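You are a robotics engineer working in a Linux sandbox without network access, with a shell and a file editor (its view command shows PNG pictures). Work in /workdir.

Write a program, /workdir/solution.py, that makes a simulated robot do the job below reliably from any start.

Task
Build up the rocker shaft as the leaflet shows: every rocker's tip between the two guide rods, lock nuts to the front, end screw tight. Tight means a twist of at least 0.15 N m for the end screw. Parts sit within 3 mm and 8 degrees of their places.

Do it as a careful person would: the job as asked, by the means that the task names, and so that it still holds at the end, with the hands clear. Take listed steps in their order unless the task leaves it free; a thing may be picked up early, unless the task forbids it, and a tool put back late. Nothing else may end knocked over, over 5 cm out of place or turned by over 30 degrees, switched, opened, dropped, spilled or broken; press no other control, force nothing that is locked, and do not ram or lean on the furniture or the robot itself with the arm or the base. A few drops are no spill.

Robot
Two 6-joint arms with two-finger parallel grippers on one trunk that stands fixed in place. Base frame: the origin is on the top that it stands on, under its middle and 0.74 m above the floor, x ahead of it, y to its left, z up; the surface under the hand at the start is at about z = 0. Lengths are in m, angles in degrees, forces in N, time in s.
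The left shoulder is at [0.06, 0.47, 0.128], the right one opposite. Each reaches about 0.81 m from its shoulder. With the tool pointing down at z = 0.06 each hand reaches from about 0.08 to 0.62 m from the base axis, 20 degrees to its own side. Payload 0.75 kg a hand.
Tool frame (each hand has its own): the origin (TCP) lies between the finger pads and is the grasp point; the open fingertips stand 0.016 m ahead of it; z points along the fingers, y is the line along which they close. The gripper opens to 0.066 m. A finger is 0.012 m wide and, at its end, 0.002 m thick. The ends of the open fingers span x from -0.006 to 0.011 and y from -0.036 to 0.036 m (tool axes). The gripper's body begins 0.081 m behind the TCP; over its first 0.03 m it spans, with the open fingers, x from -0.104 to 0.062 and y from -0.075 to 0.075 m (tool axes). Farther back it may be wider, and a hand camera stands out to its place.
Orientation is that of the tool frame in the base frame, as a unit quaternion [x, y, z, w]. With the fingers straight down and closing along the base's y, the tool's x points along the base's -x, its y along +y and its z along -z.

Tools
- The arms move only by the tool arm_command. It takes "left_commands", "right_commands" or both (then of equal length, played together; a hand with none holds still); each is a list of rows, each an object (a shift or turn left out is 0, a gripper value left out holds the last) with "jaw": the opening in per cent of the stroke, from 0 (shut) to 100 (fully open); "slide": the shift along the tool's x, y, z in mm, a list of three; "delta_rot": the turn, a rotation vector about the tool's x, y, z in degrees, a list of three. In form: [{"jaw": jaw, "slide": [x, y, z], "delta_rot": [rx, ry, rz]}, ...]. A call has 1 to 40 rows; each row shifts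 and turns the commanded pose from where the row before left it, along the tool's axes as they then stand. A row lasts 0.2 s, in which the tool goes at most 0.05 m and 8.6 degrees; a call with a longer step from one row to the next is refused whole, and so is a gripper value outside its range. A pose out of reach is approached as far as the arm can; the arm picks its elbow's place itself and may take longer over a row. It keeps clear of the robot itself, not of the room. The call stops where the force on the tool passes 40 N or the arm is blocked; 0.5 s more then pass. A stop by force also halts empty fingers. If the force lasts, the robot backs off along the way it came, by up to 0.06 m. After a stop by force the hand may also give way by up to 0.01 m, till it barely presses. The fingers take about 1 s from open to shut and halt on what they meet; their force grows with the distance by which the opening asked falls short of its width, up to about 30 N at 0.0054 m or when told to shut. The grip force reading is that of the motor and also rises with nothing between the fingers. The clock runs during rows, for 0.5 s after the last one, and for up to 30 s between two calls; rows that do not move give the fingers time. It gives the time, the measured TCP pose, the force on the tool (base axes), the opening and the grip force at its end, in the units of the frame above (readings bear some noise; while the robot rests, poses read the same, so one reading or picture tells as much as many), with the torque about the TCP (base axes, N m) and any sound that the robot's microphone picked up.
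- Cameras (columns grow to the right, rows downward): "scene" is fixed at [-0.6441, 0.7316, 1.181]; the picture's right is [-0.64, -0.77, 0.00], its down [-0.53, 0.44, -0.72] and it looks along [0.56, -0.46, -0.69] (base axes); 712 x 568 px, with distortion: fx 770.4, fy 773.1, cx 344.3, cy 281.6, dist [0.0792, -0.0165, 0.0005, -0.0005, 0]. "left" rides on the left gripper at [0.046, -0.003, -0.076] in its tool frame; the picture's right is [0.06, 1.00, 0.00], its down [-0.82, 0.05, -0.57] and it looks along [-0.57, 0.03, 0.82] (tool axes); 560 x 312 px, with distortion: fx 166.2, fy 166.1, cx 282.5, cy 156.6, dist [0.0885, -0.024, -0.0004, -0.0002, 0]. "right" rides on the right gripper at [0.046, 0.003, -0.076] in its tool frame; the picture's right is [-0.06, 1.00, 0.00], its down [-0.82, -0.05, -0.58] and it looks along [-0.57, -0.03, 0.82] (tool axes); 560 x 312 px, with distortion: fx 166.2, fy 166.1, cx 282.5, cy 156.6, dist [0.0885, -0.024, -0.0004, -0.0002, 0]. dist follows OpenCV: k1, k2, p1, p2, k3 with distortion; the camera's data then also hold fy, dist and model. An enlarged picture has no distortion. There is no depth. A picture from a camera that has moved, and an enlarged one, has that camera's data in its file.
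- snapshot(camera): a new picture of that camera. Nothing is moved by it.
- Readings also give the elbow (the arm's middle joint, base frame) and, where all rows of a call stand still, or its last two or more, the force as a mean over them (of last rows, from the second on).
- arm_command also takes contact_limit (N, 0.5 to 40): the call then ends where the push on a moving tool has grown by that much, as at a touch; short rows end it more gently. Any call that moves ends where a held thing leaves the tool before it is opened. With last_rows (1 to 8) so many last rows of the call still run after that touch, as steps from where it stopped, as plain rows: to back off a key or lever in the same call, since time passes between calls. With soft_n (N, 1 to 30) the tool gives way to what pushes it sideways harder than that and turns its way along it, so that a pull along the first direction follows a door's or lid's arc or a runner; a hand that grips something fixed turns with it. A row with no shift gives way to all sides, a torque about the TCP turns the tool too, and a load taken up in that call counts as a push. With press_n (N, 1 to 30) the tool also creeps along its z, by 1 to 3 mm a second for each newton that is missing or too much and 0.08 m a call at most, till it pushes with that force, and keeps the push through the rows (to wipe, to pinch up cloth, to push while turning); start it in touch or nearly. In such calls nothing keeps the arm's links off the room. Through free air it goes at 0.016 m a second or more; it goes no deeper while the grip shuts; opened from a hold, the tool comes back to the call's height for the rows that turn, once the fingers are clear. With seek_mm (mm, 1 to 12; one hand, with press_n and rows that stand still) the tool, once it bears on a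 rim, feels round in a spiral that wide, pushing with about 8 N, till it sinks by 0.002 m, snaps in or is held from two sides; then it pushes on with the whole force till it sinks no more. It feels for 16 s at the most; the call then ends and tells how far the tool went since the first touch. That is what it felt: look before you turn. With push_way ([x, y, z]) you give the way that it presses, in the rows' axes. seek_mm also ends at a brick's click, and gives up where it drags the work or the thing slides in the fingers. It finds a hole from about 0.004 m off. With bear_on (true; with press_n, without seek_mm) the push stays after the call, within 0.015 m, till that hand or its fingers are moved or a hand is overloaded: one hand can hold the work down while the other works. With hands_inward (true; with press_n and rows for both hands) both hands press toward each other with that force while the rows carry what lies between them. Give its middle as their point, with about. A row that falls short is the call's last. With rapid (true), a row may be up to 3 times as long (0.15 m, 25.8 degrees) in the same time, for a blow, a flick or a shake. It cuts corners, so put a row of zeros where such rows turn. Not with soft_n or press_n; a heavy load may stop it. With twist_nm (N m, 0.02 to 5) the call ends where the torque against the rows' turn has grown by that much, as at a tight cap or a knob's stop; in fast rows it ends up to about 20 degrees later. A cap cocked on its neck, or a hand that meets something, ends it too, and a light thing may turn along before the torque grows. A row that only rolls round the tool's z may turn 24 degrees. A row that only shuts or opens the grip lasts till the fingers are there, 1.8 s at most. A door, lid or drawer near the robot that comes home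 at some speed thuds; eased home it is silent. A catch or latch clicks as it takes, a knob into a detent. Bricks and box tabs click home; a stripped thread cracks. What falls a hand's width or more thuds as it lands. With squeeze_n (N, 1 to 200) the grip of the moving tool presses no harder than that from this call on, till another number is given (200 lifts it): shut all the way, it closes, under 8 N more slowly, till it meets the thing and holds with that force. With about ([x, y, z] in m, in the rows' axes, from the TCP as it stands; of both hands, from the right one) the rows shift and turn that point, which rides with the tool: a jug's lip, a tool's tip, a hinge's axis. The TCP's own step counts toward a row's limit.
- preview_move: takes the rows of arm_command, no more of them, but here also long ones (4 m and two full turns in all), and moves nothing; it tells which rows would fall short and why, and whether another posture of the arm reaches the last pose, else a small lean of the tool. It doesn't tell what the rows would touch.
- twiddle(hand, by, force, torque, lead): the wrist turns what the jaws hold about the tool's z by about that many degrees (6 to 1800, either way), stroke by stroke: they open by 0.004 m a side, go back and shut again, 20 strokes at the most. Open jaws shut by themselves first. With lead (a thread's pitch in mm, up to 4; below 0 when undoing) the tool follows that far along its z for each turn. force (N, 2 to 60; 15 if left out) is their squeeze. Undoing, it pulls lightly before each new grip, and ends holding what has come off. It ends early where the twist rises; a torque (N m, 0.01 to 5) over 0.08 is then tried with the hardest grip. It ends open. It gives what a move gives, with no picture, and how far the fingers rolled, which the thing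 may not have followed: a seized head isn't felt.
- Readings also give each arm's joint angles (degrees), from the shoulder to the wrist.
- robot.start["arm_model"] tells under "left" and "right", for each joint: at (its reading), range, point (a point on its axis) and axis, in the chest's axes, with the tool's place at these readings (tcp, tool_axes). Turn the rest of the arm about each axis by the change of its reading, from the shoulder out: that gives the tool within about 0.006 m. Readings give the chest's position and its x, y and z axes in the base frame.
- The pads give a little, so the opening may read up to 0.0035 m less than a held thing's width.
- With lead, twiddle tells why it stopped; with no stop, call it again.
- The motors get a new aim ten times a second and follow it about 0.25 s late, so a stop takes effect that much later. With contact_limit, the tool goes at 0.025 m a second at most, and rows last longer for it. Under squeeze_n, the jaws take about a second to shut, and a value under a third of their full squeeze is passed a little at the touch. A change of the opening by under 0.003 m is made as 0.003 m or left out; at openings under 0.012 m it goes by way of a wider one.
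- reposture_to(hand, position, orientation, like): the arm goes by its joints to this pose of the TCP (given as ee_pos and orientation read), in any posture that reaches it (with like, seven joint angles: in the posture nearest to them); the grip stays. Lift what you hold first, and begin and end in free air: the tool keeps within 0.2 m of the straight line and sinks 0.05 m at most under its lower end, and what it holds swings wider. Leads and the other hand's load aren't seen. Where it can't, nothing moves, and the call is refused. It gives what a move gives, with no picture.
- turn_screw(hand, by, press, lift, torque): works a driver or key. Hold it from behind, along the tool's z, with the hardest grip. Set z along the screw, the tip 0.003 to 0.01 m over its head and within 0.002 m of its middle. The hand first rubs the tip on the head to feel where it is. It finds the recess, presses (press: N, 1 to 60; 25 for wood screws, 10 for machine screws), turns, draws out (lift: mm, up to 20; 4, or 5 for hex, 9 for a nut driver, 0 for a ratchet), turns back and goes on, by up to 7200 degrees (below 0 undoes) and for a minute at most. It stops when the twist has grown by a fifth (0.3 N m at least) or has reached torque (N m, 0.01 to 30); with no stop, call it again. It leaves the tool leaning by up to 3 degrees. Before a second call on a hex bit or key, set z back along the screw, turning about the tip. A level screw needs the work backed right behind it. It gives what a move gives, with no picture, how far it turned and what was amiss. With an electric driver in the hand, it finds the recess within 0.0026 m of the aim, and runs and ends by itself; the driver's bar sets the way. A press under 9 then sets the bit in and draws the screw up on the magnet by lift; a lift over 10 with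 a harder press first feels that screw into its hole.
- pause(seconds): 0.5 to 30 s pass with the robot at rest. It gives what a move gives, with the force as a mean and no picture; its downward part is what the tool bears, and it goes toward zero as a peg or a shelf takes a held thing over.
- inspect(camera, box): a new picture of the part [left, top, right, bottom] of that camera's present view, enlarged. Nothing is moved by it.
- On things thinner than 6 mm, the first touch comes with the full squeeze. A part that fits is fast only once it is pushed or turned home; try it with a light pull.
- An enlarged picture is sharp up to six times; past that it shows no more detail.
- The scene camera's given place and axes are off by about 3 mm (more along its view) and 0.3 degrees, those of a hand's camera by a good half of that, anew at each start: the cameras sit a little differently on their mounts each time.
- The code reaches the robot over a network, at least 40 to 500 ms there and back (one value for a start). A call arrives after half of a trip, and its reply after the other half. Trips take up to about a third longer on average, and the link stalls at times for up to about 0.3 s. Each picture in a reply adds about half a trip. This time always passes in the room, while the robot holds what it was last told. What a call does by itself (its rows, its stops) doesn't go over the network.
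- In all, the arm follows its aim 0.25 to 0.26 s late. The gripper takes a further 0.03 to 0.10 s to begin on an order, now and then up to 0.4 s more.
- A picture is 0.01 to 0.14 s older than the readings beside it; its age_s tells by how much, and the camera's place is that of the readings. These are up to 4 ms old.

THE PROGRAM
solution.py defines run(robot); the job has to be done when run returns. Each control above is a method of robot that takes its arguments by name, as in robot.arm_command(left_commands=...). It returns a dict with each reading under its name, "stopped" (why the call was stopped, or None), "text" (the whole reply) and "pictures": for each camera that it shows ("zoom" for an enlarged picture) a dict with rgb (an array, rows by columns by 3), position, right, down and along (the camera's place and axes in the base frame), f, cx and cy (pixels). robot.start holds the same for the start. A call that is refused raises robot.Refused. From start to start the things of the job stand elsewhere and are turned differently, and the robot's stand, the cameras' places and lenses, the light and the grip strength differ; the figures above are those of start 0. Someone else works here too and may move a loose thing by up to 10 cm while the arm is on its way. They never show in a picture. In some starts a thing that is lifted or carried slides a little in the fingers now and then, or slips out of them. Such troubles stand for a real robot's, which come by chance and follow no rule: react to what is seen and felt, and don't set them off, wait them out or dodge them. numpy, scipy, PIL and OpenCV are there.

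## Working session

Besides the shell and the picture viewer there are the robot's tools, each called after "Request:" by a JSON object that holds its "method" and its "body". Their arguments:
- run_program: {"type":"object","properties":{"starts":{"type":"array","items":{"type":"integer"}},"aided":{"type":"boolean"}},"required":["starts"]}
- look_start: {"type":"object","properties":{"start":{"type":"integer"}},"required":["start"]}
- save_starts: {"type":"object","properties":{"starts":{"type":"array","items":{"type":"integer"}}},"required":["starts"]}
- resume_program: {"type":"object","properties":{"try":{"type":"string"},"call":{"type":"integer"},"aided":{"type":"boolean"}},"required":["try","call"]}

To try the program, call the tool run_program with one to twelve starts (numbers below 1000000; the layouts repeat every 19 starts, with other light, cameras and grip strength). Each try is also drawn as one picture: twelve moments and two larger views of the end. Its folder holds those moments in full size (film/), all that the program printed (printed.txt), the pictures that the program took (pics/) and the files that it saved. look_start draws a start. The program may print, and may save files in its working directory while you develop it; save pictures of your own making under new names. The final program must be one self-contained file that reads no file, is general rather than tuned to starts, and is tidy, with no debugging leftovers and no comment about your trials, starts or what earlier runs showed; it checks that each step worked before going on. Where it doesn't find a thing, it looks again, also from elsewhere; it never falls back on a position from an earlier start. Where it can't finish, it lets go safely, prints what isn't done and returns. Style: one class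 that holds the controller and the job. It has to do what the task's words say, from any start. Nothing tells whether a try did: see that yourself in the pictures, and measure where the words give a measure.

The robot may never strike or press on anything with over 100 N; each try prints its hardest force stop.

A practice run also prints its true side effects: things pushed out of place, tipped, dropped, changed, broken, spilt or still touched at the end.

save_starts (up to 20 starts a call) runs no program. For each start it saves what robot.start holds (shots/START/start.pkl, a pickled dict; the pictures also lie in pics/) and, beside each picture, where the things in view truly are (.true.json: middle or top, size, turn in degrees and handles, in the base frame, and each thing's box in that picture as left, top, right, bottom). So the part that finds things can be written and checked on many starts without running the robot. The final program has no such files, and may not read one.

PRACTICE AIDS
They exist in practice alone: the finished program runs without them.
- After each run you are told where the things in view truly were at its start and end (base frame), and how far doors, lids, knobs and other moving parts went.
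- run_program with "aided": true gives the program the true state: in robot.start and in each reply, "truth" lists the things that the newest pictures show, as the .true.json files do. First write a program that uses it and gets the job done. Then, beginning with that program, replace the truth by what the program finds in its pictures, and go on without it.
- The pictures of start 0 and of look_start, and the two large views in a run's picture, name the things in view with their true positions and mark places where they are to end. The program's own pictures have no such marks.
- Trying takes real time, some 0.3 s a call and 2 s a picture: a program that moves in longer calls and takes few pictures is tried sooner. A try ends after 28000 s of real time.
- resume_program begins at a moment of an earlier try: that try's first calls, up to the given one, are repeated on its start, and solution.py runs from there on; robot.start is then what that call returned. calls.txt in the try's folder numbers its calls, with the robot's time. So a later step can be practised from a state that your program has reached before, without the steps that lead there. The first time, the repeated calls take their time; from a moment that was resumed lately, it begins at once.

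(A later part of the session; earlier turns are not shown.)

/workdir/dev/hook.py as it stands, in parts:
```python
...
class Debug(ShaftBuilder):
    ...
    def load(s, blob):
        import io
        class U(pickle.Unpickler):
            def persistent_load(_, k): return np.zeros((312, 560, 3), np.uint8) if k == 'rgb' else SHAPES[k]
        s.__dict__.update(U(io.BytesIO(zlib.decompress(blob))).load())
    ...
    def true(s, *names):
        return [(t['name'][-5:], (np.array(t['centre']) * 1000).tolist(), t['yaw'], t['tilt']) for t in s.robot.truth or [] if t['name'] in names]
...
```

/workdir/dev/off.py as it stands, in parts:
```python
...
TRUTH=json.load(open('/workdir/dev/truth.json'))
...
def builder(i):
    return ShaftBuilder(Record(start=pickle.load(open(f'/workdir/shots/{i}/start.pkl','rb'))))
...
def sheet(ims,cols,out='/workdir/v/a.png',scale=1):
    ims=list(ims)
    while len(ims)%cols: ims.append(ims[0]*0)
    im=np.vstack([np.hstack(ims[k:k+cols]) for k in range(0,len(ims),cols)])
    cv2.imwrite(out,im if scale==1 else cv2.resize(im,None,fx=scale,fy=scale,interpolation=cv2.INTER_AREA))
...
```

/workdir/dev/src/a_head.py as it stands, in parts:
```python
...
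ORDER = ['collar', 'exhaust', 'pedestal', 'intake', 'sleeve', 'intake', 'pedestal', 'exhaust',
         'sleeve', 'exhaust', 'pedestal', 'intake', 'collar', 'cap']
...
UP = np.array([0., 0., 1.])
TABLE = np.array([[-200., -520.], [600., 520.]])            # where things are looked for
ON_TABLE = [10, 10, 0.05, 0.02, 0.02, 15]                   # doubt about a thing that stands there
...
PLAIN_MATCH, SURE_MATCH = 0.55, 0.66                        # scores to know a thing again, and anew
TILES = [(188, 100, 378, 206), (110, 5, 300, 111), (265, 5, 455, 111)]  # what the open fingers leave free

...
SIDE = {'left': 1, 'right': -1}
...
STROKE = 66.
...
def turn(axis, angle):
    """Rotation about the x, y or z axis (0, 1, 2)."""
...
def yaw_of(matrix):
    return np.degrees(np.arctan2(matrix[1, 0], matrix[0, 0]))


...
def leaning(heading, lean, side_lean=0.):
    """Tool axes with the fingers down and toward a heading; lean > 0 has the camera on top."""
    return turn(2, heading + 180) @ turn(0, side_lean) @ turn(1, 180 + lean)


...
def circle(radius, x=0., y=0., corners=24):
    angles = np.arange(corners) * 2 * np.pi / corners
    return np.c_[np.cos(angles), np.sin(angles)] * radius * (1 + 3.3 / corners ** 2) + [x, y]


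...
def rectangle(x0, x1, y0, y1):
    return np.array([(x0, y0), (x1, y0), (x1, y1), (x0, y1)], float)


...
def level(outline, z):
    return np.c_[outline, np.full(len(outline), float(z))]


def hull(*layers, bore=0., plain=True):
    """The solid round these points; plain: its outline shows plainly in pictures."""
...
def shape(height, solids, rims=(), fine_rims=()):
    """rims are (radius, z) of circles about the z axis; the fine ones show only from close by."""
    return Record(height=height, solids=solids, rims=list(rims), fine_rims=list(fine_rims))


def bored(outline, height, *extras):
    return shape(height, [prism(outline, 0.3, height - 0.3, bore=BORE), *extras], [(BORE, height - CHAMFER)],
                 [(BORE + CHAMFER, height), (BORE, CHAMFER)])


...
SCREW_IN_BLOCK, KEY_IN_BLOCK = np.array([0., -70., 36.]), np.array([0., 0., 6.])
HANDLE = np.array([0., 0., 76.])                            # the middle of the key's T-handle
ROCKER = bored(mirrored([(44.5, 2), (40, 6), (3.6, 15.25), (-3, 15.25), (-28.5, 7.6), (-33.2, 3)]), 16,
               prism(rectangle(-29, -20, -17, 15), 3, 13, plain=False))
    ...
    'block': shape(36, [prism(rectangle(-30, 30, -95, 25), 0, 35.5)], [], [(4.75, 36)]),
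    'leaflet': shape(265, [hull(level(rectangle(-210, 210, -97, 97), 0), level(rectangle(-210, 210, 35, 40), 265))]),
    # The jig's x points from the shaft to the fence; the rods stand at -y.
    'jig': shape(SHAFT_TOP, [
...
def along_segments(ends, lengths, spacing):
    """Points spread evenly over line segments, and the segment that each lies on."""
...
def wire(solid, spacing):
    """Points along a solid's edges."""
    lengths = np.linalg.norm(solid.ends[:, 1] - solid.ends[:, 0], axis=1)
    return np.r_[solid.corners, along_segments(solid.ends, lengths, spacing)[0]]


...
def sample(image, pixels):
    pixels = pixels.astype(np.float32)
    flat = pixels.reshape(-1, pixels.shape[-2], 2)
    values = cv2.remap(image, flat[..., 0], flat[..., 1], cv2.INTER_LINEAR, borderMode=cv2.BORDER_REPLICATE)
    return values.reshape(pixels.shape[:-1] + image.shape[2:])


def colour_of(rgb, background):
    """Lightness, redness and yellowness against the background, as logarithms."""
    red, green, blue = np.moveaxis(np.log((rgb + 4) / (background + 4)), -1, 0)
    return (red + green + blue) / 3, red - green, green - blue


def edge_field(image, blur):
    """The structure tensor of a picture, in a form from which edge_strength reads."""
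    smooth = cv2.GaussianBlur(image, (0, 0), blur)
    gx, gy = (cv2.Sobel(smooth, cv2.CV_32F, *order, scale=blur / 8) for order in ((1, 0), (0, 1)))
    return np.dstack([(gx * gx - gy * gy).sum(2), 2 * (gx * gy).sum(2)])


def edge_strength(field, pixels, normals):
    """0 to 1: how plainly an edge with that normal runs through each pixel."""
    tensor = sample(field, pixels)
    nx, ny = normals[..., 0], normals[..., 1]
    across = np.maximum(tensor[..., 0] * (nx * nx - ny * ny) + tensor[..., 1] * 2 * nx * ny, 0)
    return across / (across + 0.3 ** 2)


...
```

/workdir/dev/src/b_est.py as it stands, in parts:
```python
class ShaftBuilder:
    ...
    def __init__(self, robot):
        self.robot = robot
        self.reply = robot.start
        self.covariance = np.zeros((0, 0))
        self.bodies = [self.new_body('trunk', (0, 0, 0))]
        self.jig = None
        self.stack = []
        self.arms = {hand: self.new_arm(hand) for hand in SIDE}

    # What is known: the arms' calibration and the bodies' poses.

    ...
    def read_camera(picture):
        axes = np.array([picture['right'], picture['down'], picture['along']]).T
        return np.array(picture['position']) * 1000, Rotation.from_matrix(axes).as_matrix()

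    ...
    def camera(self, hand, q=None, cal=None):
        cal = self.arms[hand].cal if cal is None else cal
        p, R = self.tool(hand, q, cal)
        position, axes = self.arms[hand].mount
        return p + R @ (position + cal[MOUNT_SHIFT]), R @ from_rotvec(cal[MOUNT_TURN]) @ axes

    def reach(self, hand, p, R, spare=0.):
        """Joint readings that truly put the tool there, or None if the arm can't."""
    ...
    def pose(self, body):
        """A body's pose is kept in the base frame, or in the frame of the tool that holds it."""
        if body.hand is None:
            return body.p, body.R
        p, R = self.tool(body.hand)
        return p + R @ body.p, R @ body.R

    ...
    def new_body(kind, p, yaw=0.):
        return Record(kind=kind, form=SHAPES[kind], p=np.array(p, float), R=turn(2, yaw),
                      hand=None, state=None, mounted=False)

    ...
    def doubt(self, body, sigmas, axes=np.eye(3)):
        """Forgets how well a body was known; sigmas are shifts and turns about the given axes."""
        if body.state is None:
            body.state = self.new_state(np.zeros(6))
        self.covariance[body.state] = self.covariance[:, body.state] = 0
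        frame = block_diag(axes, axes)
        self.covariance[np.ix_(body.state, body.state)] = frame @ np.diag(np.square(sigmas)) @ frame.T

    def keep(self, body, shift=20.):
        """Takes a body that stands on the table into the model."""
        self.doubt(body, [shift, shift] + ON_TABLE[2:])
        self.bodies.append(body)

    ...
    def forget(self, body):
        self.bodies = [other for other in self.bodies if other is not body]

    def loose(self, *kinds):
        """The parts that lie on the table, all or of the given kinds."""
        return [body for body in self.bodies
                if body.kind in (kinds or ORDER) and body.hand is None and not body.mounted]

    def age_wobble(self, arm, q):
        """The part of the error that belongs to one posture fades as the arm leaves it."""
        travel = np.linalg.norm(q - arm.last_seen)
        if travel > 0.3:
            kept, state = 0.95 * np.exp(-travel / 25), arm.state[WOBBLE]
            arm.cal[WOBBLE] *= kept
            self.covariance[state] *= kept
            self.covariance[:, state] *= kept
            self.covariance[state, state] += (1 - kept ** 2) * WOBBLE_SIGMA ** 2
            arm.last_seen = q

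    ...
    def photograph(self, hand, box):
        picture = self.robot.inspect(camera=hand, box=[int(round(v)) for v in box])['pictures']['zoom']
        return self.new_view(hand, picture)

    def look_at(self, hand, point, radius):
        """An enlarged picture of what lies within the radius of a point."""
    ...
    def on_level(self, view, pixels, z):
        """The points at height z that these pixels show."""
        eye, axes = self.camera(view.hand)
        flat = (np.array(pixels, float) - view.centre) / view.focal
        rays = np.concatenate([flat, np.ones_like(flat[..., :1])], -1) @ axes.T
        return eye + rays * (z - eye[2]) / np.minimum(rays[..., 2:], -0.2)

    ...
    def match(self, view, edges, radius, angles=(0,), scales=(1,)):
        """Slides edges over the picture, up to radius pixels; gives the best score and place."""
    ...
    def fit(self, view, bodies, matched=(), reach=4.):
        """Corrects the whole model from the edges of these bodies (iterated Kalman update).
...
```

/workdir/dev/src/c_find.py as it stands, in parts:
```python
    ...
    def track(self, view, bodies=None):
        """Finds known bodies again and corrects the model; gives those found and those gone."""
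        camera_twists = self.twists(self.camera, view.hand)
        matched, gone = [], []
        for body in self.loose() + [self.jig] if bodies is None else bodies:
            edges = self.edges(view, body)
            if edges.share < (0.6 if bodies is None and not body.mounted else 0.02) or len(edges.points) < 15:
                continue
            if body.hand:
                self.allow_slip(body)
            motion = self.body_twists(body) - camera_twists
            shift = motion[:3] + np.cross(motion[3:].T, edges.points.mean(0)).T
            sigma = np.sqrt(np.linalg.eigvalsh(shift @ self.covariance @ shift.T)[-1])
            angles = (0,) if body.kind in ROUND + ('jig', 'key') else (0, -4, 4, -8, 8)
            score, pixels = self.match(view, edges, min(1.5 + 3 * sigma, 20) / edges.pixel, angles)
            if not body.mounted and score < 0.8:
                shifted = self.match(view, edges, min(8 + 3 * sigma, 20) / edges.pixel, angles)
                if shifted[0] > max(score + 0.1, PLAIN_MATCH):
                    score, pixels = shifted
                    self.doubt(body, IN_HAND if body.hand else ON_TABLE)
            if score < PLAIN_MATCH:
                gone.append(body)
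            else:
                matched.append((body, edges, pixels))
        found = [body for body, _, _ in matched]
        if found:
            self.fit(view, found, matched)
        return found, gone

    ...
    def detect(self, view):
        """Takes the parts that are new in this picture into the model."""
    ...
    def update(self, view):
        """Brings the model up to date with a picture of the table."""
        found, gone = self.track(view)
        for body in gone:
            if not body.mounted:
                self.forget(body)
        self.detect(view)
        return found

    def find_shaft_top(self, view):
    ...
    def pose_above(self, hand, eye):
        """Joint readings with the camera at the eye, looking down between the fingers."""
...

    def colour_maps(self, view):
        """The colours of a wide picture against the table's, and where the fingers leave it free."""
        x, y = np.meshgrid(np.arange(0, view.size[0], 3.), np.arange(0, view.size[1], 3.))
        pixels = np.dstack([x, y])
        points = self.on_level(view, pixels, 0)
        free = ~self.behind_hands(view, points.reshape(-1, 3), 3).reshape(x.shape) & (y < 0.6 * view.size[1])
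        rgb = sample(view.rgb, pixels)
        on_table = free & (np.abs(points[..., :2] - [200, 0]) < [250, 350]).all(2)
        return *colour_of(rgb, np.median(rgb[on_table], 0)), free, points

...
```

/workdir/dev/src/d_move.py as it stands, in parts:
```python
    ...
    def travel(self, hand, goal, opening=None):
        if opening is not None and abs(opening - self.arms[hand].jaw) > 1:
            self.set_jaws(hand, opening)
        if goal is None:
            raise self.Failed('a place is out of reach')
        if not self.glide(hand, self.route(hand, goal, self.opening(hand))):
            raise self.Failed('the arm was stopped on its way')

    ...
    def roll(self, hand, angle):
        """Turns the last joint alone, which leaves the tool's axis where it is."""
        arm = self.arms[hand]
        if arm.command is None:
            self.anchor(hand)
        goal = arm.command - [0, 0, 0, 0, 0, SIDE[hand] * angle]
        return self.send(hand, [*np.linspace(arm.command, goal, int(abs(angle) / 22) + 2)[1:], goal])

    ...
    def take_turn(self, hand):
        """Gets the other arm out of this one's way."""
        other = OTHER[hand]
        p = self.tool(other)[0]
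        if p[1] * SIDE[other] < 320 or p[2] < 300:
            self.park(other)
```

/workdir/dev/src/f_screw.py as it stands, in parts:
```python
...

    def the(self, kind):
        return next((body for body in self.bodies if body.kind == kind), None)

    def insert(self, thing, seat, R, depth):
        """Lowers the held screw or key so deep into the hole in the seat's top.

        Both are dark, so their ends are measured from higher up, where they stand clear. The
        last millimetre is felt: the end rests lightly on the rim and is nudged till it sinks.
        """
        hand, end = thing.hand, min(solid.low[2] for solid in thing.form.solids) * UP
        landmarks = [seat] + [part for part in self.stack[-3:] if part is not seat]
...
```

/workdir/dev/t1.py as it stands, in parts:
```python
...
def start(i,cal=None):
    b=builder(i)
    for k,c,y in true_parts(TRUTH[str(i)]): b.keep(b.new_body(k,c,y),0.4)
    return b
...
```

```bash
cd /workdir; for k in 5 6 9; do echo "--- e$k"; cat dev/e$k.py; done; python3 - <<'E'
import pickle,glob
for run in ('032_start7','031_start7','030_start7','029_start7','026_start7'):
    r=pickle.load(open(f'/workdir/runs/{run}/rec.pkl','rb'))
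    for n,name,kw,rep in r['calls']:
        if rep.get('stopped'): print(run,n,name,rep['stopped'])
print(r['calls'][5][3]['text']); print(r['calls'][5][3].keys())
E
```

```text
--- e5


def main(b):
    hand = 'right'
    screw = next(x for x in b.bodies if x.kind == 'screw')
    b.stack[-1].p = b.on_shaft(253.6)
    tr = lambda: [(t['centre'], t['yaw'], t['tilt']) for t in b.robot.truth if t['name'] == 'end screw']
    plan = next(p for p in b.plans(screw, screw.p, screw.R, (22,)) if p.hand == hand)
    b.pick(screw, plan)
    b.track(b.look_at(hand, b.pose(screw)[0], 25), [screw]); b.log(tr())
    R = turn(2, 88 - yaw_of(screw.R.T))
    b.travel(hand, b.reach(hand, *b.tool_pose_for(screw, b.on_shaft(264.6 + 18 + 14), R)))
    cap = b.stack[-1]
    for z, tol in ((14, 2.5), (4, 0.8)):
        for _ in range(4):
            b.track(b.look_at(hand, b.pose(screw)[0], 30), [screw, b.jig]); b.log(tr())
            pose = b.tool_pose_for(screw, b.on_shaft(264.6 + 18 + z), R)
            if b.misfit(hand, *pose, screw.p) < tol: break
            b.settle(hand, *pose, 0.8 * tol, screw.p)
    b.mark('above')
    b.set_jaws(hand, 0, squeeze_n=5)
    for z in (278, 274, 271):
        b.nudge(hand, *b.tool_pose_for(screw, b.on_shaft(z), R), screw.p, False)
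        b.look_at(hand, b.pose(screw)[0], 30); b.log(tr())
    b.let_go(screw, 26)
    b.look_at(hand, screw.p, 30); b.log(tr())
    screw.mounted = True; screw.p = b.on_shaft(274); screw.R = np.eye(3)
    p, R = b.tool(hand); b.slide(hand, p + 10 * UP - 20 * R[:, 2], R)
    b.park(hand)
    hand = 'left'
    R = leaning(112, -12)
    b.doubt(screw, [.1, .1, 4, .1, .1, .1])
    b.travel(hand, b.reach(hand, b.on_shaft(290) - leaning(112, -20) @ [0, 0, 16.3], leaning(112, -20)), 26)
    b.track(b.look_at(hand, screw.p, 30), [screw, b.jig]); b.log(tr())
    b.mark('inserted')
    for k in range(4):
        goal = b.on_shaft(screw.p[2] + 5) - R @ [0, 0, 14.5]
        b.log('q', b.reach(hand, goal, R))
        b.settle(hand, goal, R, 1.0, learn=False)
        b.reply = b.robot.twiddle(hand=hand, by=720, force=15, torque=0.25, lead=1.25)
        b.arms[hand].command = None
        b.log(b.reply['text'][-700:], b.joints(hand), b.tool(hand)[0])
        b.doubt(screw, [.1, .1, 4, .1, .1, .1])
        b.set_jaws(hand, 26)
        b.track(b.look_at(hand, screw.p, 30), [screw, b.jig]); b.log(tr())
        b.mark('twiddled')
--- e6


def main(b):
    hand = 'left'
    screw = next(x for x in b.bodies if x.kind == 'screw')
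    tr = lambda: [(t['centre'][2], t['yaw'], t['tilt']) for t in b.robot.truth if t['name'] in ('end screw', 'shaft end cap')]
    R = leaning(112, -12)
    b.set_jaws(hand, 22)
    b.slide(hand, b.on_shaft(276) - R @ [0.5, 0, 16.3], R, 4)
    b.track(b.look_at(hand, screw.p, 30), [screw, b.jig])
    b.settle(hand, b.on_shaft(270) - R @ [0.5, 0, 16.3], R, 1.0)
    b.mark('ready')
    def roll(angle, **k):
        n = int(abs(angle) // k.pop('step', 23)) + 1
        b.reply = b.robot.arm_command(left_commands=[{'delta_rot': [0, 0, angle / n]}] * n + [{}] * 2, **k)
        b.log('roll', angle, b.reply['stopped'], b.joints(hand), 'tip', b.tool(hand)[0] + b.tool(hand)[1][:, 2] * 16.3, b.stat(hand), b.reply.get('left_mean force'))
    roll(-80)
    for k in range(17):
        b.set_jaws(hand, 0, squeeze_n=10 if k < 12 else 200)
        q6 = b.joints(hand)[5]
        roll(160, twist_nm=0.25)
        turned = abs(b.joints(hand)[5] - q6)
        b.set_jaws(hand, 21)
        roll(-turned if b.reply['stopped'] or turned < 150 else -160)
        if k % 2 or k > 11:
            b.doubt(screw, [.1, .1, 4, .1, .1, .1])
            b.track(b.look_at(hand, screw.p, 30), [screw, b.jig]); b.log(tr())
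        b.mark('stroke')
--- e9


def main(b):
    b.verbose = False
    screw = next(x for x in b.bodies if x.kind == 'screw')
    b.reply = b.robot.arm_command(left_commands=[{'delta_rot': [0, 0, 20]}] * 4); b.arms['left'].command = None
    b.set_jaws('left', 40)
    screw.p = b.on_shaft(264.8)
    R = leaning(112, -12); b.slide('left', b.on_shaft(283) - R @ FINGERTIP, R)
    b.look_at('left', b.on_shaft(272), 10)
    R = leaning(-90, 32); b.travel('left', b.reach('left', b.on_shaft(285) - R @ FINGERTIP, R))
    b.look_at('left', b.on_shaft(272), 10)
    b.park('left')
    hand = 'right'
    block = next(x for x in b.bodies if x.kind == 'block')
    key = block.p + block.R @ [0, 35, 82] + [-2, 0, 0]
    b.mark('parked')
    for heading, lean, back in ((-95, 30, 25), (-95, -38, 25), (180, -38, 30), (180, -55, 40)):
        R = leaning(heading, lean)
        q = b.reach(hand, key - R @ (FINGERTIP + [0, 0, back]), R)
        b.log(heading, lean, q)
        if q is None or b.clearance(hand, q, 66) < 0: continue
        b.travel(hand, q, 66)
        b.look_at(hand, key - 20 * UP, 55)
        b.look_at(hand, key - 44 * UP, 10)
    b.mark()
031_start7 682 arm_command stopped in row 2 (left hand): the held thing left the tool; the commanded pose is now the measured one
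029_start7 762 arm_command stopped in row 3 (right hand): it sank and bears again, or is held from two sides; the commanded pose is now the measured one
029_start7 772 arm_command stopped in row 3 (right hand): it sank and bears again, or is held from two sides; the commanded pose is now the measured one
time_s: 1103.2
left_ee_pos: [0.2502, 0.0009, 0.2843]
left_orientation: [-0.102, 0.989, -0.095, 0.05]
left_ft_force: [-4.7, 14.7, -8.4]
left_torque: [-0.09, -0.02, -0.14]
left_gripper_width: 0.0279
left_gripper_force: 0.0
left_joint angles: [68.9, 25.8, 0.0, 43.2, -2.6, 98.9, 80.0]
left_elbow: [0.1261, 0.298, 0.372]
right_ee_pos: [0.212, -0.3612, 0.3413]
right_orientation: [0.686, 0.703, 0.113, -0.147]
right_ft_force: [-0.3, 0.5, 0.2]
right_torque: [0.01, -0.01, 0.0]
right_gripper_width: 0.026
right_gripper_force: 0.1
right_joint angles: [12.8, -32.5, 0.0, 100.1, 22.6, 109.2, 109.5]
right_elbow: [-0.0479, -0.4938, 0.413]
left joints allow a turn about the tool's z of: [250.0, -90.0]
chest position: [-0.0002, -0.0001, 0.1279]
chest axes: [[1.0, 0.0, 0.0], [0.0, 1.0, 0.0], [0.0, 0.0, 1.0]]
dict_keys(['stopped', 'text', 'time_s', 'left_ee_pos', 'left_orientation', 'left_ft_force', 'left_torque', 'left_gripper_width', 'left_gripper_force', 'left_joint angles', 'left_elbow', 'right_ee_pos', 'right_orientation', 'right_ft_force', 'right_torque', 'right_gripper_width', 'right_gripper_force', 'right_joint angles', 'right_elbow', "left joints allow a turn about the tool's z of", 'chest position', 'chest axes', 'truth'])
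```

```bash
cd /workdir/dev; cp -r src src_ctx6; cat > t22.py <<'E'
from off import *
def find_leaflet(self, picture):
    eye, axes = self.read_camera(picture)
    rgb = picture['rgb'].astype(np.float32)
    def pixels(points):
        local = (points - eye) @ axes
        flat = local[..., :2] / np.maximum(local[..., 2:], 1)
        return flat * picture['f'] * (1 + picture['dist'][0] * np.sum(flat ** 2, -1, keepdims=True)) + [picture['cx'], picture['cy']]
    places = np.array(list(product(range(-400, 700, 20), range(-600, 601, 20), [0.])))
    table = np.median(sample(rgb, pixels(places[np.abs(places - [200, 0, 0]).max(1) < 250])), 0)
    light, red, yellow = colour_of(rgb, table)
    white = np.clip(light / 0.25, 0, 1) * (red + yellow > 0.05) * (yellow < 0.4)
    white = cv2.copyMakeBorder(white[1:-1, 1:-1].astype(np.float32), 1, 1, 1, 1, cv2.BORDER_CONSTANT)
    face = np.array([[210., 0, 0], [0, 67.5, 132.5]])
    ring = along_segments(np.stack([rectangle(-1, 1, -1, 1), np.roll(rectangle(-1, 1, -1, 1), 1, 0)], 1), np.ones(4), 0.1)[0]
    def score(poses, gap):
        field = cv2.GaussianBlur(white, (0, 0), gap / 5)
        inner, outer = ((ring * (1 + sign * gap / np.linalg.norm(face, axis=1))) @ face + [0, -29.5, 132.5] for sign in (-1, 1))
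        out = []
        for yaw in np.unique(poses[:, 2]):
            p = level(poses[poses[:, 2] == yaw, :2], 0)[:, None]
            a, b = (sample(field, pixels(p + r @ turn(2, yaw).T)) for r in (inner, outer))
            s = (a * (1 - b)).mean(1); k = s.argmax(); out.append((s[k], p[k, 0, 0], p[k, 0, 1], yaw))
        return max(out)
    best = score(np.array([(x, y, yaw) for yaw in range(0, 360, 6) for x, y, _ in places]), 18)
    print(best, end=' ')
    best = score(np.array(best[1:]) + np.array(list(product(range(-24, 25, 4), range(-24, 25, 4), range(-8, 9)))), 8)
    body = self.new_body('leaflet', (best[1], best[2], 0), best[3])
    im = np.hstack([picture['rgb'][:, :, ::-1], np.dstack([white * 255] * 3).astype(np.uint8)]).copy()
    for u in pixels(wire(body.form.solids[0], 8) @ body.R.T + body.p): cv2.circle(im, tuple(int(x) for x in u), 2, (0, 255, 0), -1)
    return best, im
ims = []
for i in range(19):
    b = builder(i); t = time.time(); best, im = find_leaflet(b, b.robot.start['pictures']['scene'])
    tr = [(np.array(u['centre'][:2]) * 1000, u['yaw'] % 360) for u in json.load(open(f'/workdir/shots/{i}/pics/000_scene.true.json')) if u['name'] == 'leaflet'] if 0 else [(np.array(u['centre'][:2]) * 1000, u['yaw'] % 360) for u in TRUTH[str(i)] if u['name'] == 'leaflet']
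    print(i, np.round(best, 2), tr, round(time.time() - t, 1)); ims.append(im[:, :712])
sheet(ims, 5, scale=0.45)
E
python3 t22.py
```

```text
(np.float32(0.42610455), np.float64(680.0), np.float64(180.0), np.float64(78.0)) 0 [  0.33 688.   164.    81.  ] [] 2.4
(np.float32(0.48067603), np.float64(520.0), np.float64(360.0), np.float64(264.0)) 1 [  0.43 512.   360.   264.  ] [] 2.1
(np.float32(0.5098542), np.float64(480.0), np.float64(400.0), np.float64(276.0)) 2 [  0.5 476.  396.  273. ] [] 2.4
(np.float32(0.4894517), np.float64(460.0), np.float64(400.0), np.float64(78.0)) 3 [  0.37 452.   388.    86.  ] [] 2.2
(np.float32(0.5016924), np.float64(500.0), np.float64(380.0), np.float64(264.0)) 4 [  0.46 500.   384.   265.  ] [] 2.1
(np.float32(0.457654), np.float64(480.0), np.float64(300.0), np.float64(258.0)) 5 [  0.45 488.   304.   255.  ] [] 2.2
(np.float32(0.459409), np.float64(600.0), np.float64(-580.0), np.float64(102.0)) 6 [   0.41  600.   -572.    102.  ] [] 2.2
(np.float32(0.38461608), np.float64(560.0), np.float64(380.0), np.float64(30.0)) 7 [  0.38 564.   372.    31.  ] [] 2.0
(np.float32(0.48510036), np.float64(460.0), np.float64(320.0), np.float64(270.0)) 8 [  0.45 464.   336.   267.  ] [(array([449., 325.]), 262.0)] 2.0
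(np.float32(0.47206396), np.float64(620.0), np.float64(360.0), np.float64(48.0)) 9 [  0.42 624.   360.    47.  ] [] 2.0
(np.float32(0.5538518), np.float64(480.0), np.float64(380.0), np.float64(258.0)) 10 [  0.52 496.   388.   259.  ] [] 2.1
(np.float32(0.5108868), np.float64(440.0), np.float64(420.0), np.float64(276.0)) 11 [  0.5 440.  432.  273. ] [(array([438., 430.]), 271.0)] 1.8
(np.float32(0.5068244), np.float64(440.0), np.float64(420.0), np.float64(282.0)) 12 [  0.47 436.   416.   280.  ] [(array([440., 412.]), 278.0)] 2.0
(np.float32(0.62324303), np.float64(-300.0), np.float64(-80.0), np.float64(30.0)) 13 [   0.57 -300.    -76.     29.  ] [] 2.2
(np.float32(0.52747476), np.float64(480.0), np.float64(400.0), np.float64(270.0)) 14 [  0.45 480.   400.   271.  ] [(array([466., 400.]), 268.0)] 2.4
(np.float32(0.49845782), np.float64(440.0), np.float64(420.0), np.float64(264.0)) 15 [  0.52 440.   416.   266.  ] [] 2.4
(np.float32(0.4239208), np.float64(500.0), np.float64(340.0), np.float64(264.0)) 16 [  0.42 492.   348.   264.  ] [] 2.3
(np.float32(0.46294993), np.float64(400.0), np.float64(480.0), np.float64(54.0)) 17 [  0.36 400.   496.    54.  ] [] 2.3
(np.float32(0.54905856), np.float64(440.0), np.float64(360.0), np.float64(276.0)) 18 [  0.53 436.   364.   276.  ] [] 2.3
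```

```bash
cd /workdir/dev; sed -i 's/ims.append(im\[:, :712\])/ims.append(im)/; s/for i in range(19):/for i in (0,3,6,7,9,17):/; s/sheet(ims, 5, scale=0.45)/sheet(ims, 2, scale=0.6)/' t22.py; python3 t22.py >/dev/null
```

```text
(no output)
```

View /workdir/v/a.png

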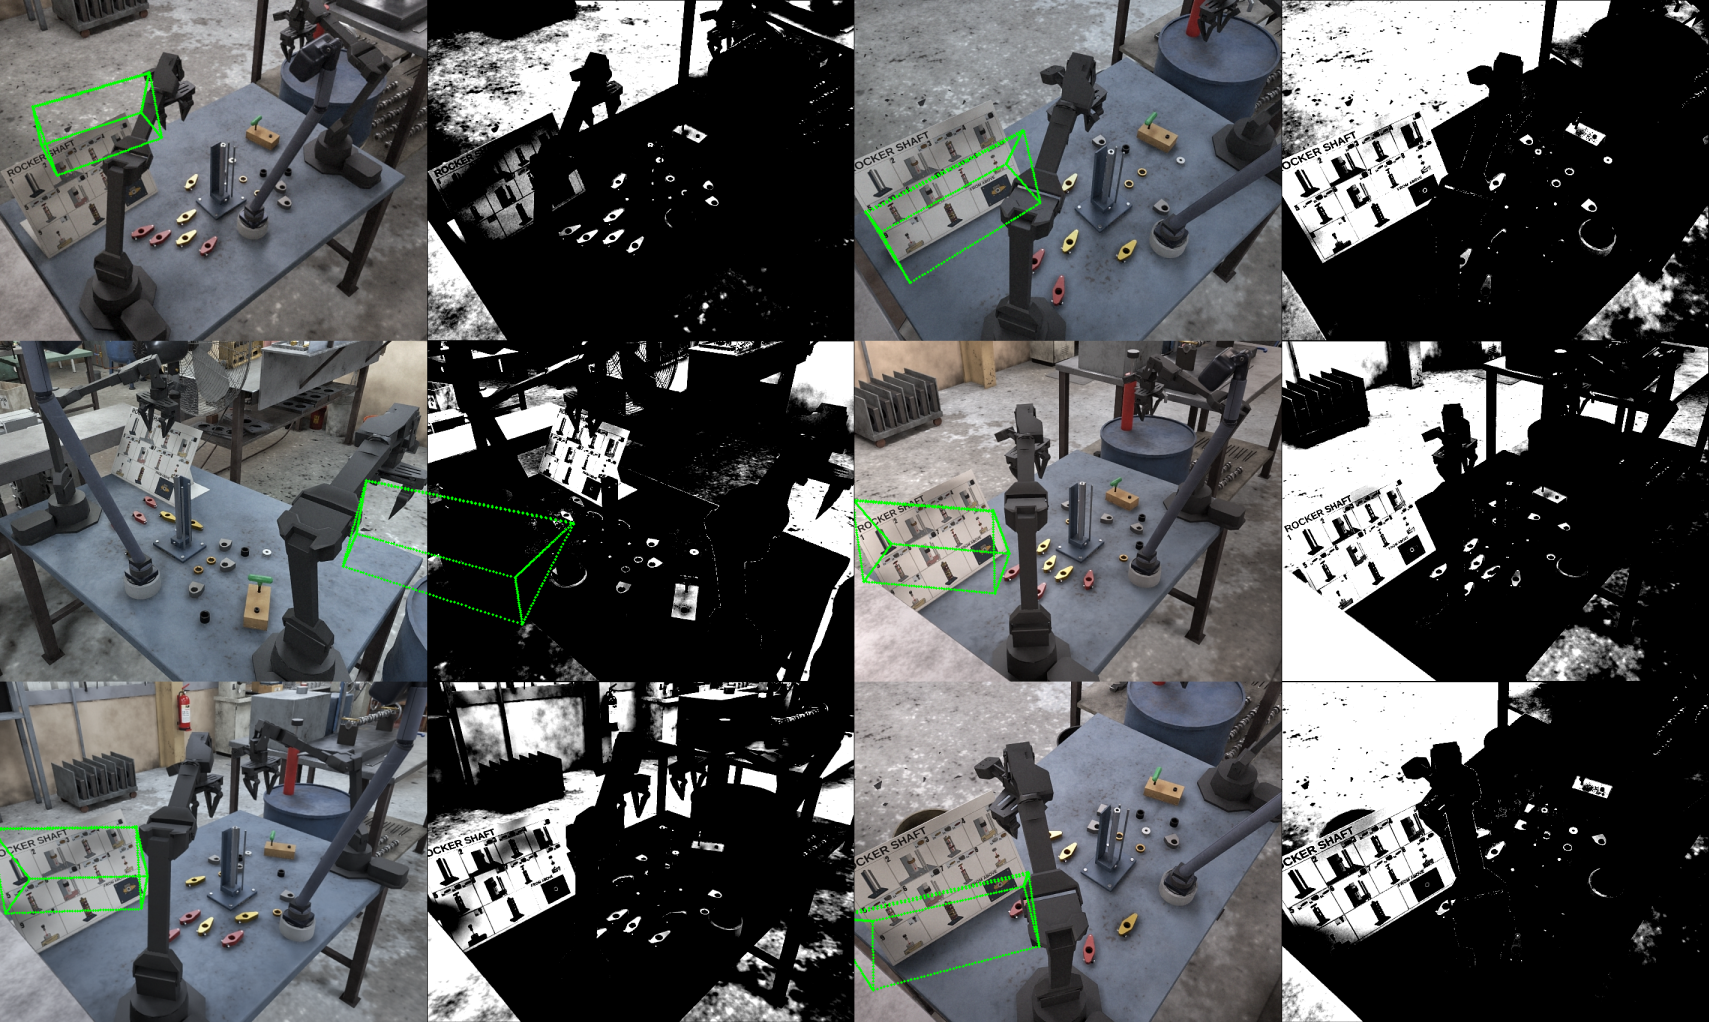

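```bash
cd /workdir/dev; cat > t22.py <<'E'
from off import *
def find_leaflet(self, picture):
    eye, axes = self.read_camera(picture)
    rgb = picture['rgb'].astype(np.float32)
    def pixels(points):
        local = (points - eye) @ axes
        flat = local[..., :2] / np.maximum(local[..., 2:], 1)
        return flat * picture['f'] * (1 + picture['dist'][0] * np.sum(flat ** 2, -1, keepdims=True)) + [picture['cx'], picture['cy']]
    places = np.array(list(product(range(-400, 700, 20), range(-600, 601, 20), [0.])))
    table = np.median(sample(rgb, pixels(places[np.abs(places - [200, 0, 0]).max(1) < 250])), 0)
    light, red, yellow = colour_of(cv2.GaussianBlur(rgb, (0, 0), 1), table)
    masks = np.dstack([(red + yellow > 0.12) & (light > -0.4), (red + yellow < 0.1) & (light > -0.5)]).astype(np.float32)
    masks[[0, -1]] = masks[:, [0, -1]] = 0
    face = np.array([(-210, -97, 0), (210, -97, 0), (210, 38, 265), (-210, 38, 265)], float)
    rim, side = along_segments(np.stack([face, np.roll(face, -1, 0)], 1), np.ones(4), 0.1)
    def score(spots, yaw, field, gap):
        R = turn(2, yaw)
        spots = spots[(spots - eye) @ R @ [0, 265, -135] > 0][:, None]
        if not len(spots): return 0, None, yaw
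        at, onward, inside, before = (pixels(spots + points @ R.T) for points in (rim, rim + (np.roll(face, -1, 0) - face)[side] / 100, rim + (face.mean(0) - rim) * gap / 160, rim[side == 0] - [0, gap, 0]))
        normals = (onward - at)[..., ::-1] * [-1, 1]
        edge = edge_strength(field, at, normals / np.linalg.norm(normals, axis=2, keepdims=True)) * sample(masks, inside)[..., 0]
        total = edge.mean(1) + 0.5 * (edge[:, side == 0] * sample(masks, before)[..., 1]).mean(1)
        return total.max(), spots[total.argmax(), 0], yaw
    coarse, fine = (edge_field(np.sqrt(rgb + 8), blur) for blur in (4, 1))
    guesses = sorted((score(places, yaw, coarse, 20) for yaw in range(0, 360, 6)), key=lambda g: -g[0])[:8]
    around = np.array(list(product(range(-24, 25, 3), range(-24, 25, 3), [0.])))
    res = sorted((score(p + around, yaw + more, fine, 8) for _, p, yaw in guesses for more in range(-3, 4)), key=lambda g: -g[0]); best = res[0]
    other = [r[0] for r in res if np.linalg.norm(r[1] - best[1]) > 40][:1]
    body = self.new_body('leaflet', best[1], best[2])
    im = picture['rgb'][:, :, ::-1].copy()
    for u in pixels(wire(body.form.solids[0], 8) @ body.R.T + body.p): cv2.circle(im, tuple(int(x) for x in u), 2, (0, 255, 0), -1)
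    return [best[0], *best[1][:2], best[2], *other], im
ims = []
for i in range(19):
    b = builder(i); t = time.time(); best, im = find_leaflet(b, b.robot.start['pictures']['scene'])
    tr = [(np.array(u['centre'][:2]) * 1000, u['yaw'] % 360) for u in TRUTH[str(i)] if u['name'] == 'leaflet']
    print(i, np.round(best, 2), tr, round(time.time() - t, 1)); ims.append(im[:, :712])
sheet(ims, 5, scale=0.45)
E
python3 t22.py
```

```text
0 [  0.81 417.   366.   274.     0.62] [] 2.2
1 [  0.73 506.   315.   261.     0.58] [] 2.3
2 [  0.98 474.   403.   271.     0.45] [] 2.5
3 [  0.94 526.   388.   266.     0.5 ] [] 2.3
4 [  0.85 497.   386.   265.     0.45] [] 2.1
5 [  0.9  486.   303.   253.     0.47] [] 2.1
6 [  0.84 463.   429.   267.     0.65] [] 1.9
7 [  1.01 554.   380.   268.     0.8 ] [] 1.8
8 [  0.89 454.   334.   263.     0.67] [(array([449., 325.]), 262.0)] 2.1
9 [  0.81 554.   397.   272.     0.68] [] 1.7
10 [  1.05 495.   386.   258.     0.91] [] 1.6
11 [  1.11 437.   434.   271.     0.52] [(array([438., 430.]), 271.0)] 2.1
12 [  0.98 434.   417.   280.     0.6 ] [(array([440., 412.]), 278.0)] 2.2
13 [   1.   -303.    -72.     28.      0.78] [] 2.3
14 [  0.88 480.   397.   269.     0.64] [(array([466., 400.]), 268.0)] 1.9
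15 [  0.88 440.   417.   267.     0.49] [] 2.2Traceback (most recent call last):
  File "/workdir/dev/t22.py", line 36, in <module>
    b = builder(i); t = time.time(); best, im = find_leaflet(b, b.robot.start['pictures']['scene'])
                                                ~~~~~~~~~~~~^^^^^^^^^^^^^^^^^^^^^^^^^^^^^^^^^^^^^^^
  File "/workdir/dev/t22.py", line 29, in find_leaflet
    other = [r[0] for r in res if np.linalg.norm(r[1] - best[1]) > 40][:1]
                                                 ~~~~~^~~~~~~~~
TypeError: unsupported operand type(s) for -: 'NoneType' and 'float'
```

View /workdir/v/a.png

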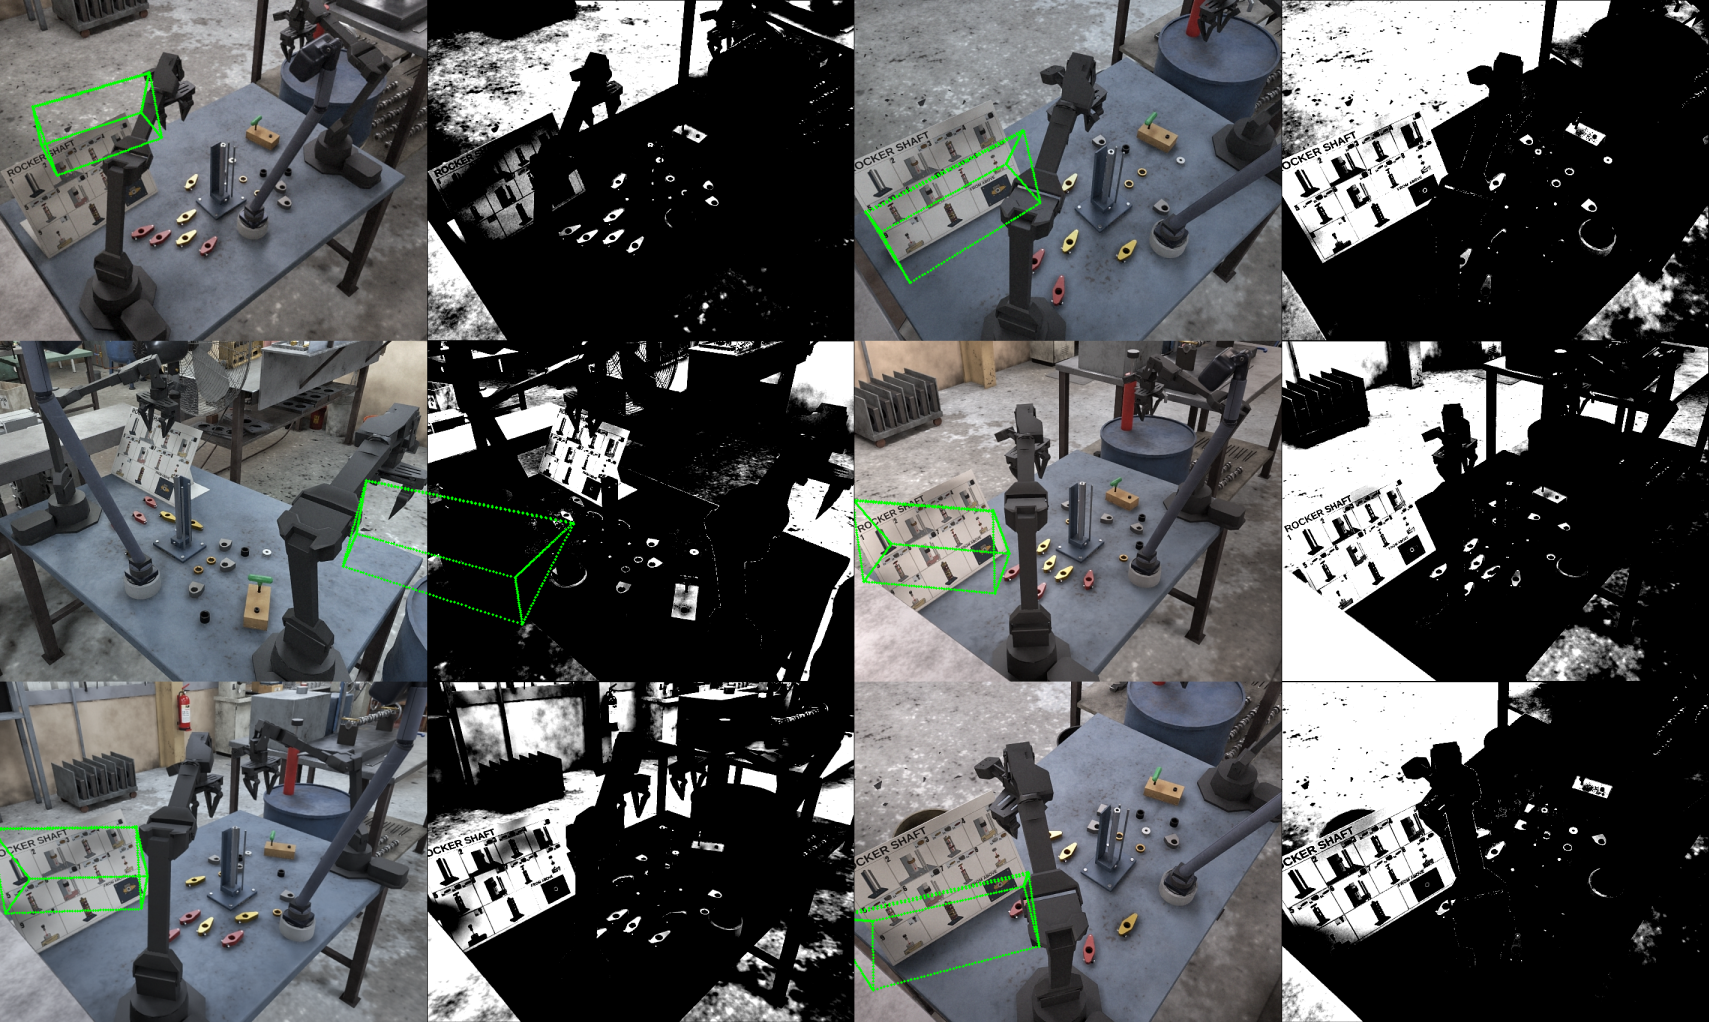

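```bash
cd /workdir/dev; python3 - <<'E'
import re
p='src/c_find.py'; s=open(p).read()
head=s[:s.index("    def colour_maps(self, view):")]
head=head.replace('''        for body in self.loose() + [self.jig] if bodies is None else bodies:
''','''        for body in self.loose(*ORDER, 'block') + [self.jig] if bodies is None else bodies:
''')
head=head.replace('''        found, gone = self.track(view)
        for body in gone:
            if not body.mounted:
                self.forget(body)
        self.detect(view)
        return found
''','''        for body in self.track(view)[1]:
            if not body.mounted:
                self.lose(body)
        self.detect(view)
        if not self.the('block'):
            self.detect_block(view)

    def lose(self, body):
        """Drops a body that is not where it was from the model, with whatever stood in it."""
        self.lost_at = self.pose(body)[0] * [1, 1, 0]
        for gone in [body] + (self.loose('screw', 'key') if body.kind == 'block' else []):
            self.forget(gone)

    def wood_in(self, view):
        """The middle of a wooden top in the picture, or None."""
        light, red, yellow = colour_of(view.rgb, np.median(view.rgb, (0, 1)))
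        wood = (light > -0.1) & (red > 0.12) & (red < 0.55) & (yellow > 0.22) & (yellow < 0.7)
        width = int(45 * view.focal / (self.camera(view.hand)[0][2] - 36))
        broad = cv2.blur(wood.astype(np.float32), (width, width), borderType=cv2.BORDER_CONSTANT) > 0.72
        return self.on_level(view, np.argwhere(broad).mean(0)[::-1], 36) if broad.any() else None

    def detect_block(self, view):
        """Takes the block into the model, and with it the screw and the key unless they are in use."""
        middle = self.wood_in(view)
        if middle is None or (middle[:2] < TABLE[0]).any() or (middle[:2] > TABLE[1]).any():
            return
        view = self.look_at(view.hand, middle, 120)
        best = Record(score=0.)
        for yaw in range(0, 180, 6):
            block = self.new_body('block', middle * [1, 1, 0] - turn(2, yaw) @ SCREW_IN_BLOCK * [0.5, 0.5, 0], yaw)
            edges = self.edges(view, block, spacing=8)
            score, pixels = self.match(view, edges, 35 / edges.pixel, (-2, 0, 2))
            if edges.share > 0.6 and score > best.score:
                best = Record(score=score, body=block, edges=edges, pixels=pixels)
        if best.score < PLAIN_MATCH:
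            return
        block = best.body
        self.keep(block)
        self.fit(view, [block], [(block, best.edges, best.pixels)])
        green = np.argwhere(colour_of(view.rgb, np.median(view.rgb, (0, 1)))[1] < -0.3)[:, ::-1]
        if not self.the('key') and len(green) < 50:
            self.forget(block)
            return
        if self.the('key'):
            turned_round = block.R[:, 1] @ self.key_home[:, 1] < 0
        else:
            turned_round = (self.on_level(view, np.median(green, 0), 85) - block.p) @ block.R[:, 1] < -35
        if turned_round:
            block.p, block.R = block.p + block.R @ SCREW_IN_BLOCK * [1, 1, 0], block.R @ turn(2, 180)
            self.doubt(block, ON_TABLE)
        self.key_home = block.R
        for kind, place in (('screw', SCREW_IN_BLOCK), ('key', KEY_IN_BLOCK)):
            if not self.the(kind):
                self.keep(self.new_body(kind, block.p + block.R @ place, yaw_of(block.R)), 6)
''')
tail='''    def find_leaflet(self):
        """Finds the leaflet's stand, which the arms have to keep clear of, in the scene camera's picture."""
        picture = self.robot.start['pictures']['scene']
        eye, axes = self.read_camera(picture)
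        rgb = picture['rgb'].astype(np.float32)
        rim, side = along_segments(np.stack([LEAFLET, np.roll(LEAFLET, -1, 0)], 1), np.ones(4), 0.1)
        onward = rim + (np.roll(LEAFLET, -1, 0) - LEAFLET)[side] / 100

        def pixels(points):
            local = (points - eye) @ axes
            flat = local[..., :2] / np.maximum(local[..., 2:], 1)
            flat *= 1 + picture['dist'][0] * np.sum(flat ** 2, -1, keepdims=True)
            return flat * picture['f'] + [picture['cx'], picture['cy']]

        def best_of(spots, yaw, field, gap):
            """An edge all round counts if it has paper inside, and more with the table before its foot."""
            R = turn(2, yaw)
            at, ahead, inside, before = (pixels(spots[:, None] + points @ R.T) for points in (
                rim, onward, rim + (LEAFLET.mean(0) - rim) * gap / 160, rim[side == 0] - [0, gap, 0]))
            normals = (ahead - at)[..., ::-1] * [-1, 1]
            edge = edge_strength(field, at, normals / np.linalg.norm(normals, axis=2, keepdims=True)) * sample(paper, inside)
            scores = edge.mean(1) + 0.5 * (edge[:, side == 0] * sample(table, before)).mean(1)
            scores *= (eye - spots) @ R @ np.cross(LEAFLET[1] - LEAFLET[0], LEAFLET[2] - LEAFLET[1]) > 0
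            return Record(score=scores.max(), p=spots[scores.argmax()], yaw=yaw)

        places = np.array(list(product(range(-400, 700, 20), range(-600, 601, 20), [0.])))
        background = np.median(sample(rgb, pixels(places[np.abs(places - [200, 0, 0]).max(1) < 250])), 0)
        light, red, yellow = colour_of(cv2.GaussianBlur(rgb, (0, 0), 1), background)
        paper, table = (np.pad((mask & (light > -0.45))[1:-1, 1:-1], 1).astype(np.float32)
                        for mask in (red + yellow > 0.12, red + yellow < 0.1))
        coarse, fine = (edge_field(np.sqrt(rgb + 8), blur) for blur in (4, 1))
        guesses = sorted((best_of(places, yaw, coarse, 20) for yaw in range(0, 360, 6)), key=lambda guess: -guess.score)
        around = np.array(list(product(range(-36, 37, 3), range(-36, 37, 3), [0.])))
        best = max((best_of(guess.p + around, guess.yaw + more, fine, 8) for guess in guesses[:8] for more in range(-3, 4)),
                   key=lambda guess: guess.score)
        if best.score > 0.5:
            self.bodies.append(self.new_body('leaflet', best.p, best.yaw))

    def missing(self):
        """The kinds of things that the job still needs and the model doesn't have."""
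        wanted, known = ORDER + ['block', 'screw', 'key'], [body.kind for body in self.bodies]
        return [kind for kind in dict.fromkeys(wanted) if known.count(kind) < wanted.count(kind)]

    def look_over(self, hand, q):
        if q is not None:
            self.travel(hand, q, STROKE)
            for box in TILES:
                self.update(self.photograph(hand, box))

    def survey(self, x):
        """Both hands look the table over from high up, each from its own side."""
        for hand in SIDE:
            self.take_turn(hand)
            for y in (80, 220, 360):
                self.look_over(hand, self.reach(hand, np.array([x, SIDE[hand] * y, 330.]), leaning(-SIDE[hand] * 90, 22)))

    def search(self):
        """Looks for whatever is missing: first round the place where it was last, then everywhere."""
        if self.missing() and self.lost_at is not None:
            spot = self.lost_at
            hand = 'left' if spot[1] > 0 else 'right'
            for aside in ([0, 70, 0], [0, -50, 0]):
                if self.missing() and not self.held(hand):
                    self.take_turn(hand)
                    self.look_over(hand, self.pose_above(hand, spot + SIDE[hand] * np.array(aside) + 400 * UP))
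        for x in SURVEY_LINES:
            if self.missing():
                self.survey(x)
'''
open(p,'w').write(head+tail)

p='src/a_head.py'; s=open(p).read()
s=s.replace('''    'leaflet': shape(265, [hull(level(rectangle(-210, 210, -97, 97), 0), level(rectangle(-210, 210, 35, 40), 265))]),
''','''    # The leaflet's stand has a margin all round, as only the scene camera measures it.
    'leaflet': shape(275, [hull(level(rectangle(-230, 230, -110, 110), 0), level(rectangle(-230, 230, 28, 55), 275))]),
''')
s=s.replace('''ROCKER = bored(''','''LEAFLET = np.array([(-210., -97, 0), (210, -97, 0), (210, 38, 265), (-210, 38, 265)])
ROCKER = bored(''')
s=s.replace('''TILES = [''','''SURVEY_LINES = (220, 110, 330, 170)                         # x of the lines from which the hands look
TILES = [''')
open(p,'w').write(s)

p='src/b_est.py'; s=open(p).read()
s=s.replace('''        self.jig = None
        self.stack = []
''','''        self.jig = None
        self.stack = []
        self.lost_at = None
        self.key_home = None
''')
s=s.replace('''    def age_wobble(''','''    def the(self, kind):
        return next((body for body in self.bodies if body.kind == kind), None)

    def held(self, hand):
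        return next((body for body in self.bodies if body.hand == hand), None)

    def knows(self, body):
        return any(body is other for other in self.bodies)

    def age_wobble(''')
open(p,'w').write(s)
E
cat > t23.py <<'E'
from off import *
for i in range(19):
    b=builder(i);t=time.time();b.find_leaflet();x=b.the('leaflet');print(i,x and (x.p[:2],round(yaw_of(x.R))),round(time.time()-t,1),end=' | ')
E
python3 t23.py; ls /workdir/runs/010_start0 | head -50 | tr '\n' ' '
```

```text
0 (array([417., 366.]), -87) 2.8 | 1 (array([512., 358.]), -99) 2.7 | 2 (array([471., 400.]), -89) 2.7 | 3 (array([526., 388.]), -94) 2.6 | 4 (array([500., 379.]), -99) 2.8 | 5 (array([489., 300.]), -108) 2.8 | 6 (array([463., 429.]), -93) 2.7 | 7 (array([554., 380.]), -92) 2.9 | 8 (array([454., 334.]), -97) 2.9 | 9 (array([557., 385.]), -89) 3.1 | 10 (array([495., 386.]), -103) 3.0 | 11 (array([437., 434.]), -89) 2.8 | 12 (array([434., 420.]), -80) 2.7 | 13 (array([-303.,  -71.]), 28) 2.8 | 14 (array([480., 397.]), -91) 2.7 | 15 (array([440., 424.]), -95) 2.7 | 16 (array([492., 349.]), -98) 2.9 | 17 (array([-223.,  -36.]), 91) 3.1 | 18 (array([437., 363.]), -84) 3.0 | calls.txt film film.png l0a.pkl l0a.png l0b.pkl l0b.png l0c.pkl l0c.png l0w.pkl l0w.png l1a.pkl l1a.png l1b.pkl l1b.png l1c.pkl l1c.png l1w.pkl l1w.png l2a.pkl l2a.png l2b.pkl l2b.png l2c.pkl l2c.png l2w.pkl l2w.png lj.pkl lj.png pics printed.txt r0a.pkl r0a.png r0b.pkl r0b.png r0c.pkl r0c.png r0w.pkl r0w.png r1a.pkl r1a.png r1b.pkl r1b.png r1c.pkl r1c.png r1w.pkl r1w.png r2a.pkl r2a.png r2b.pkl 
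```

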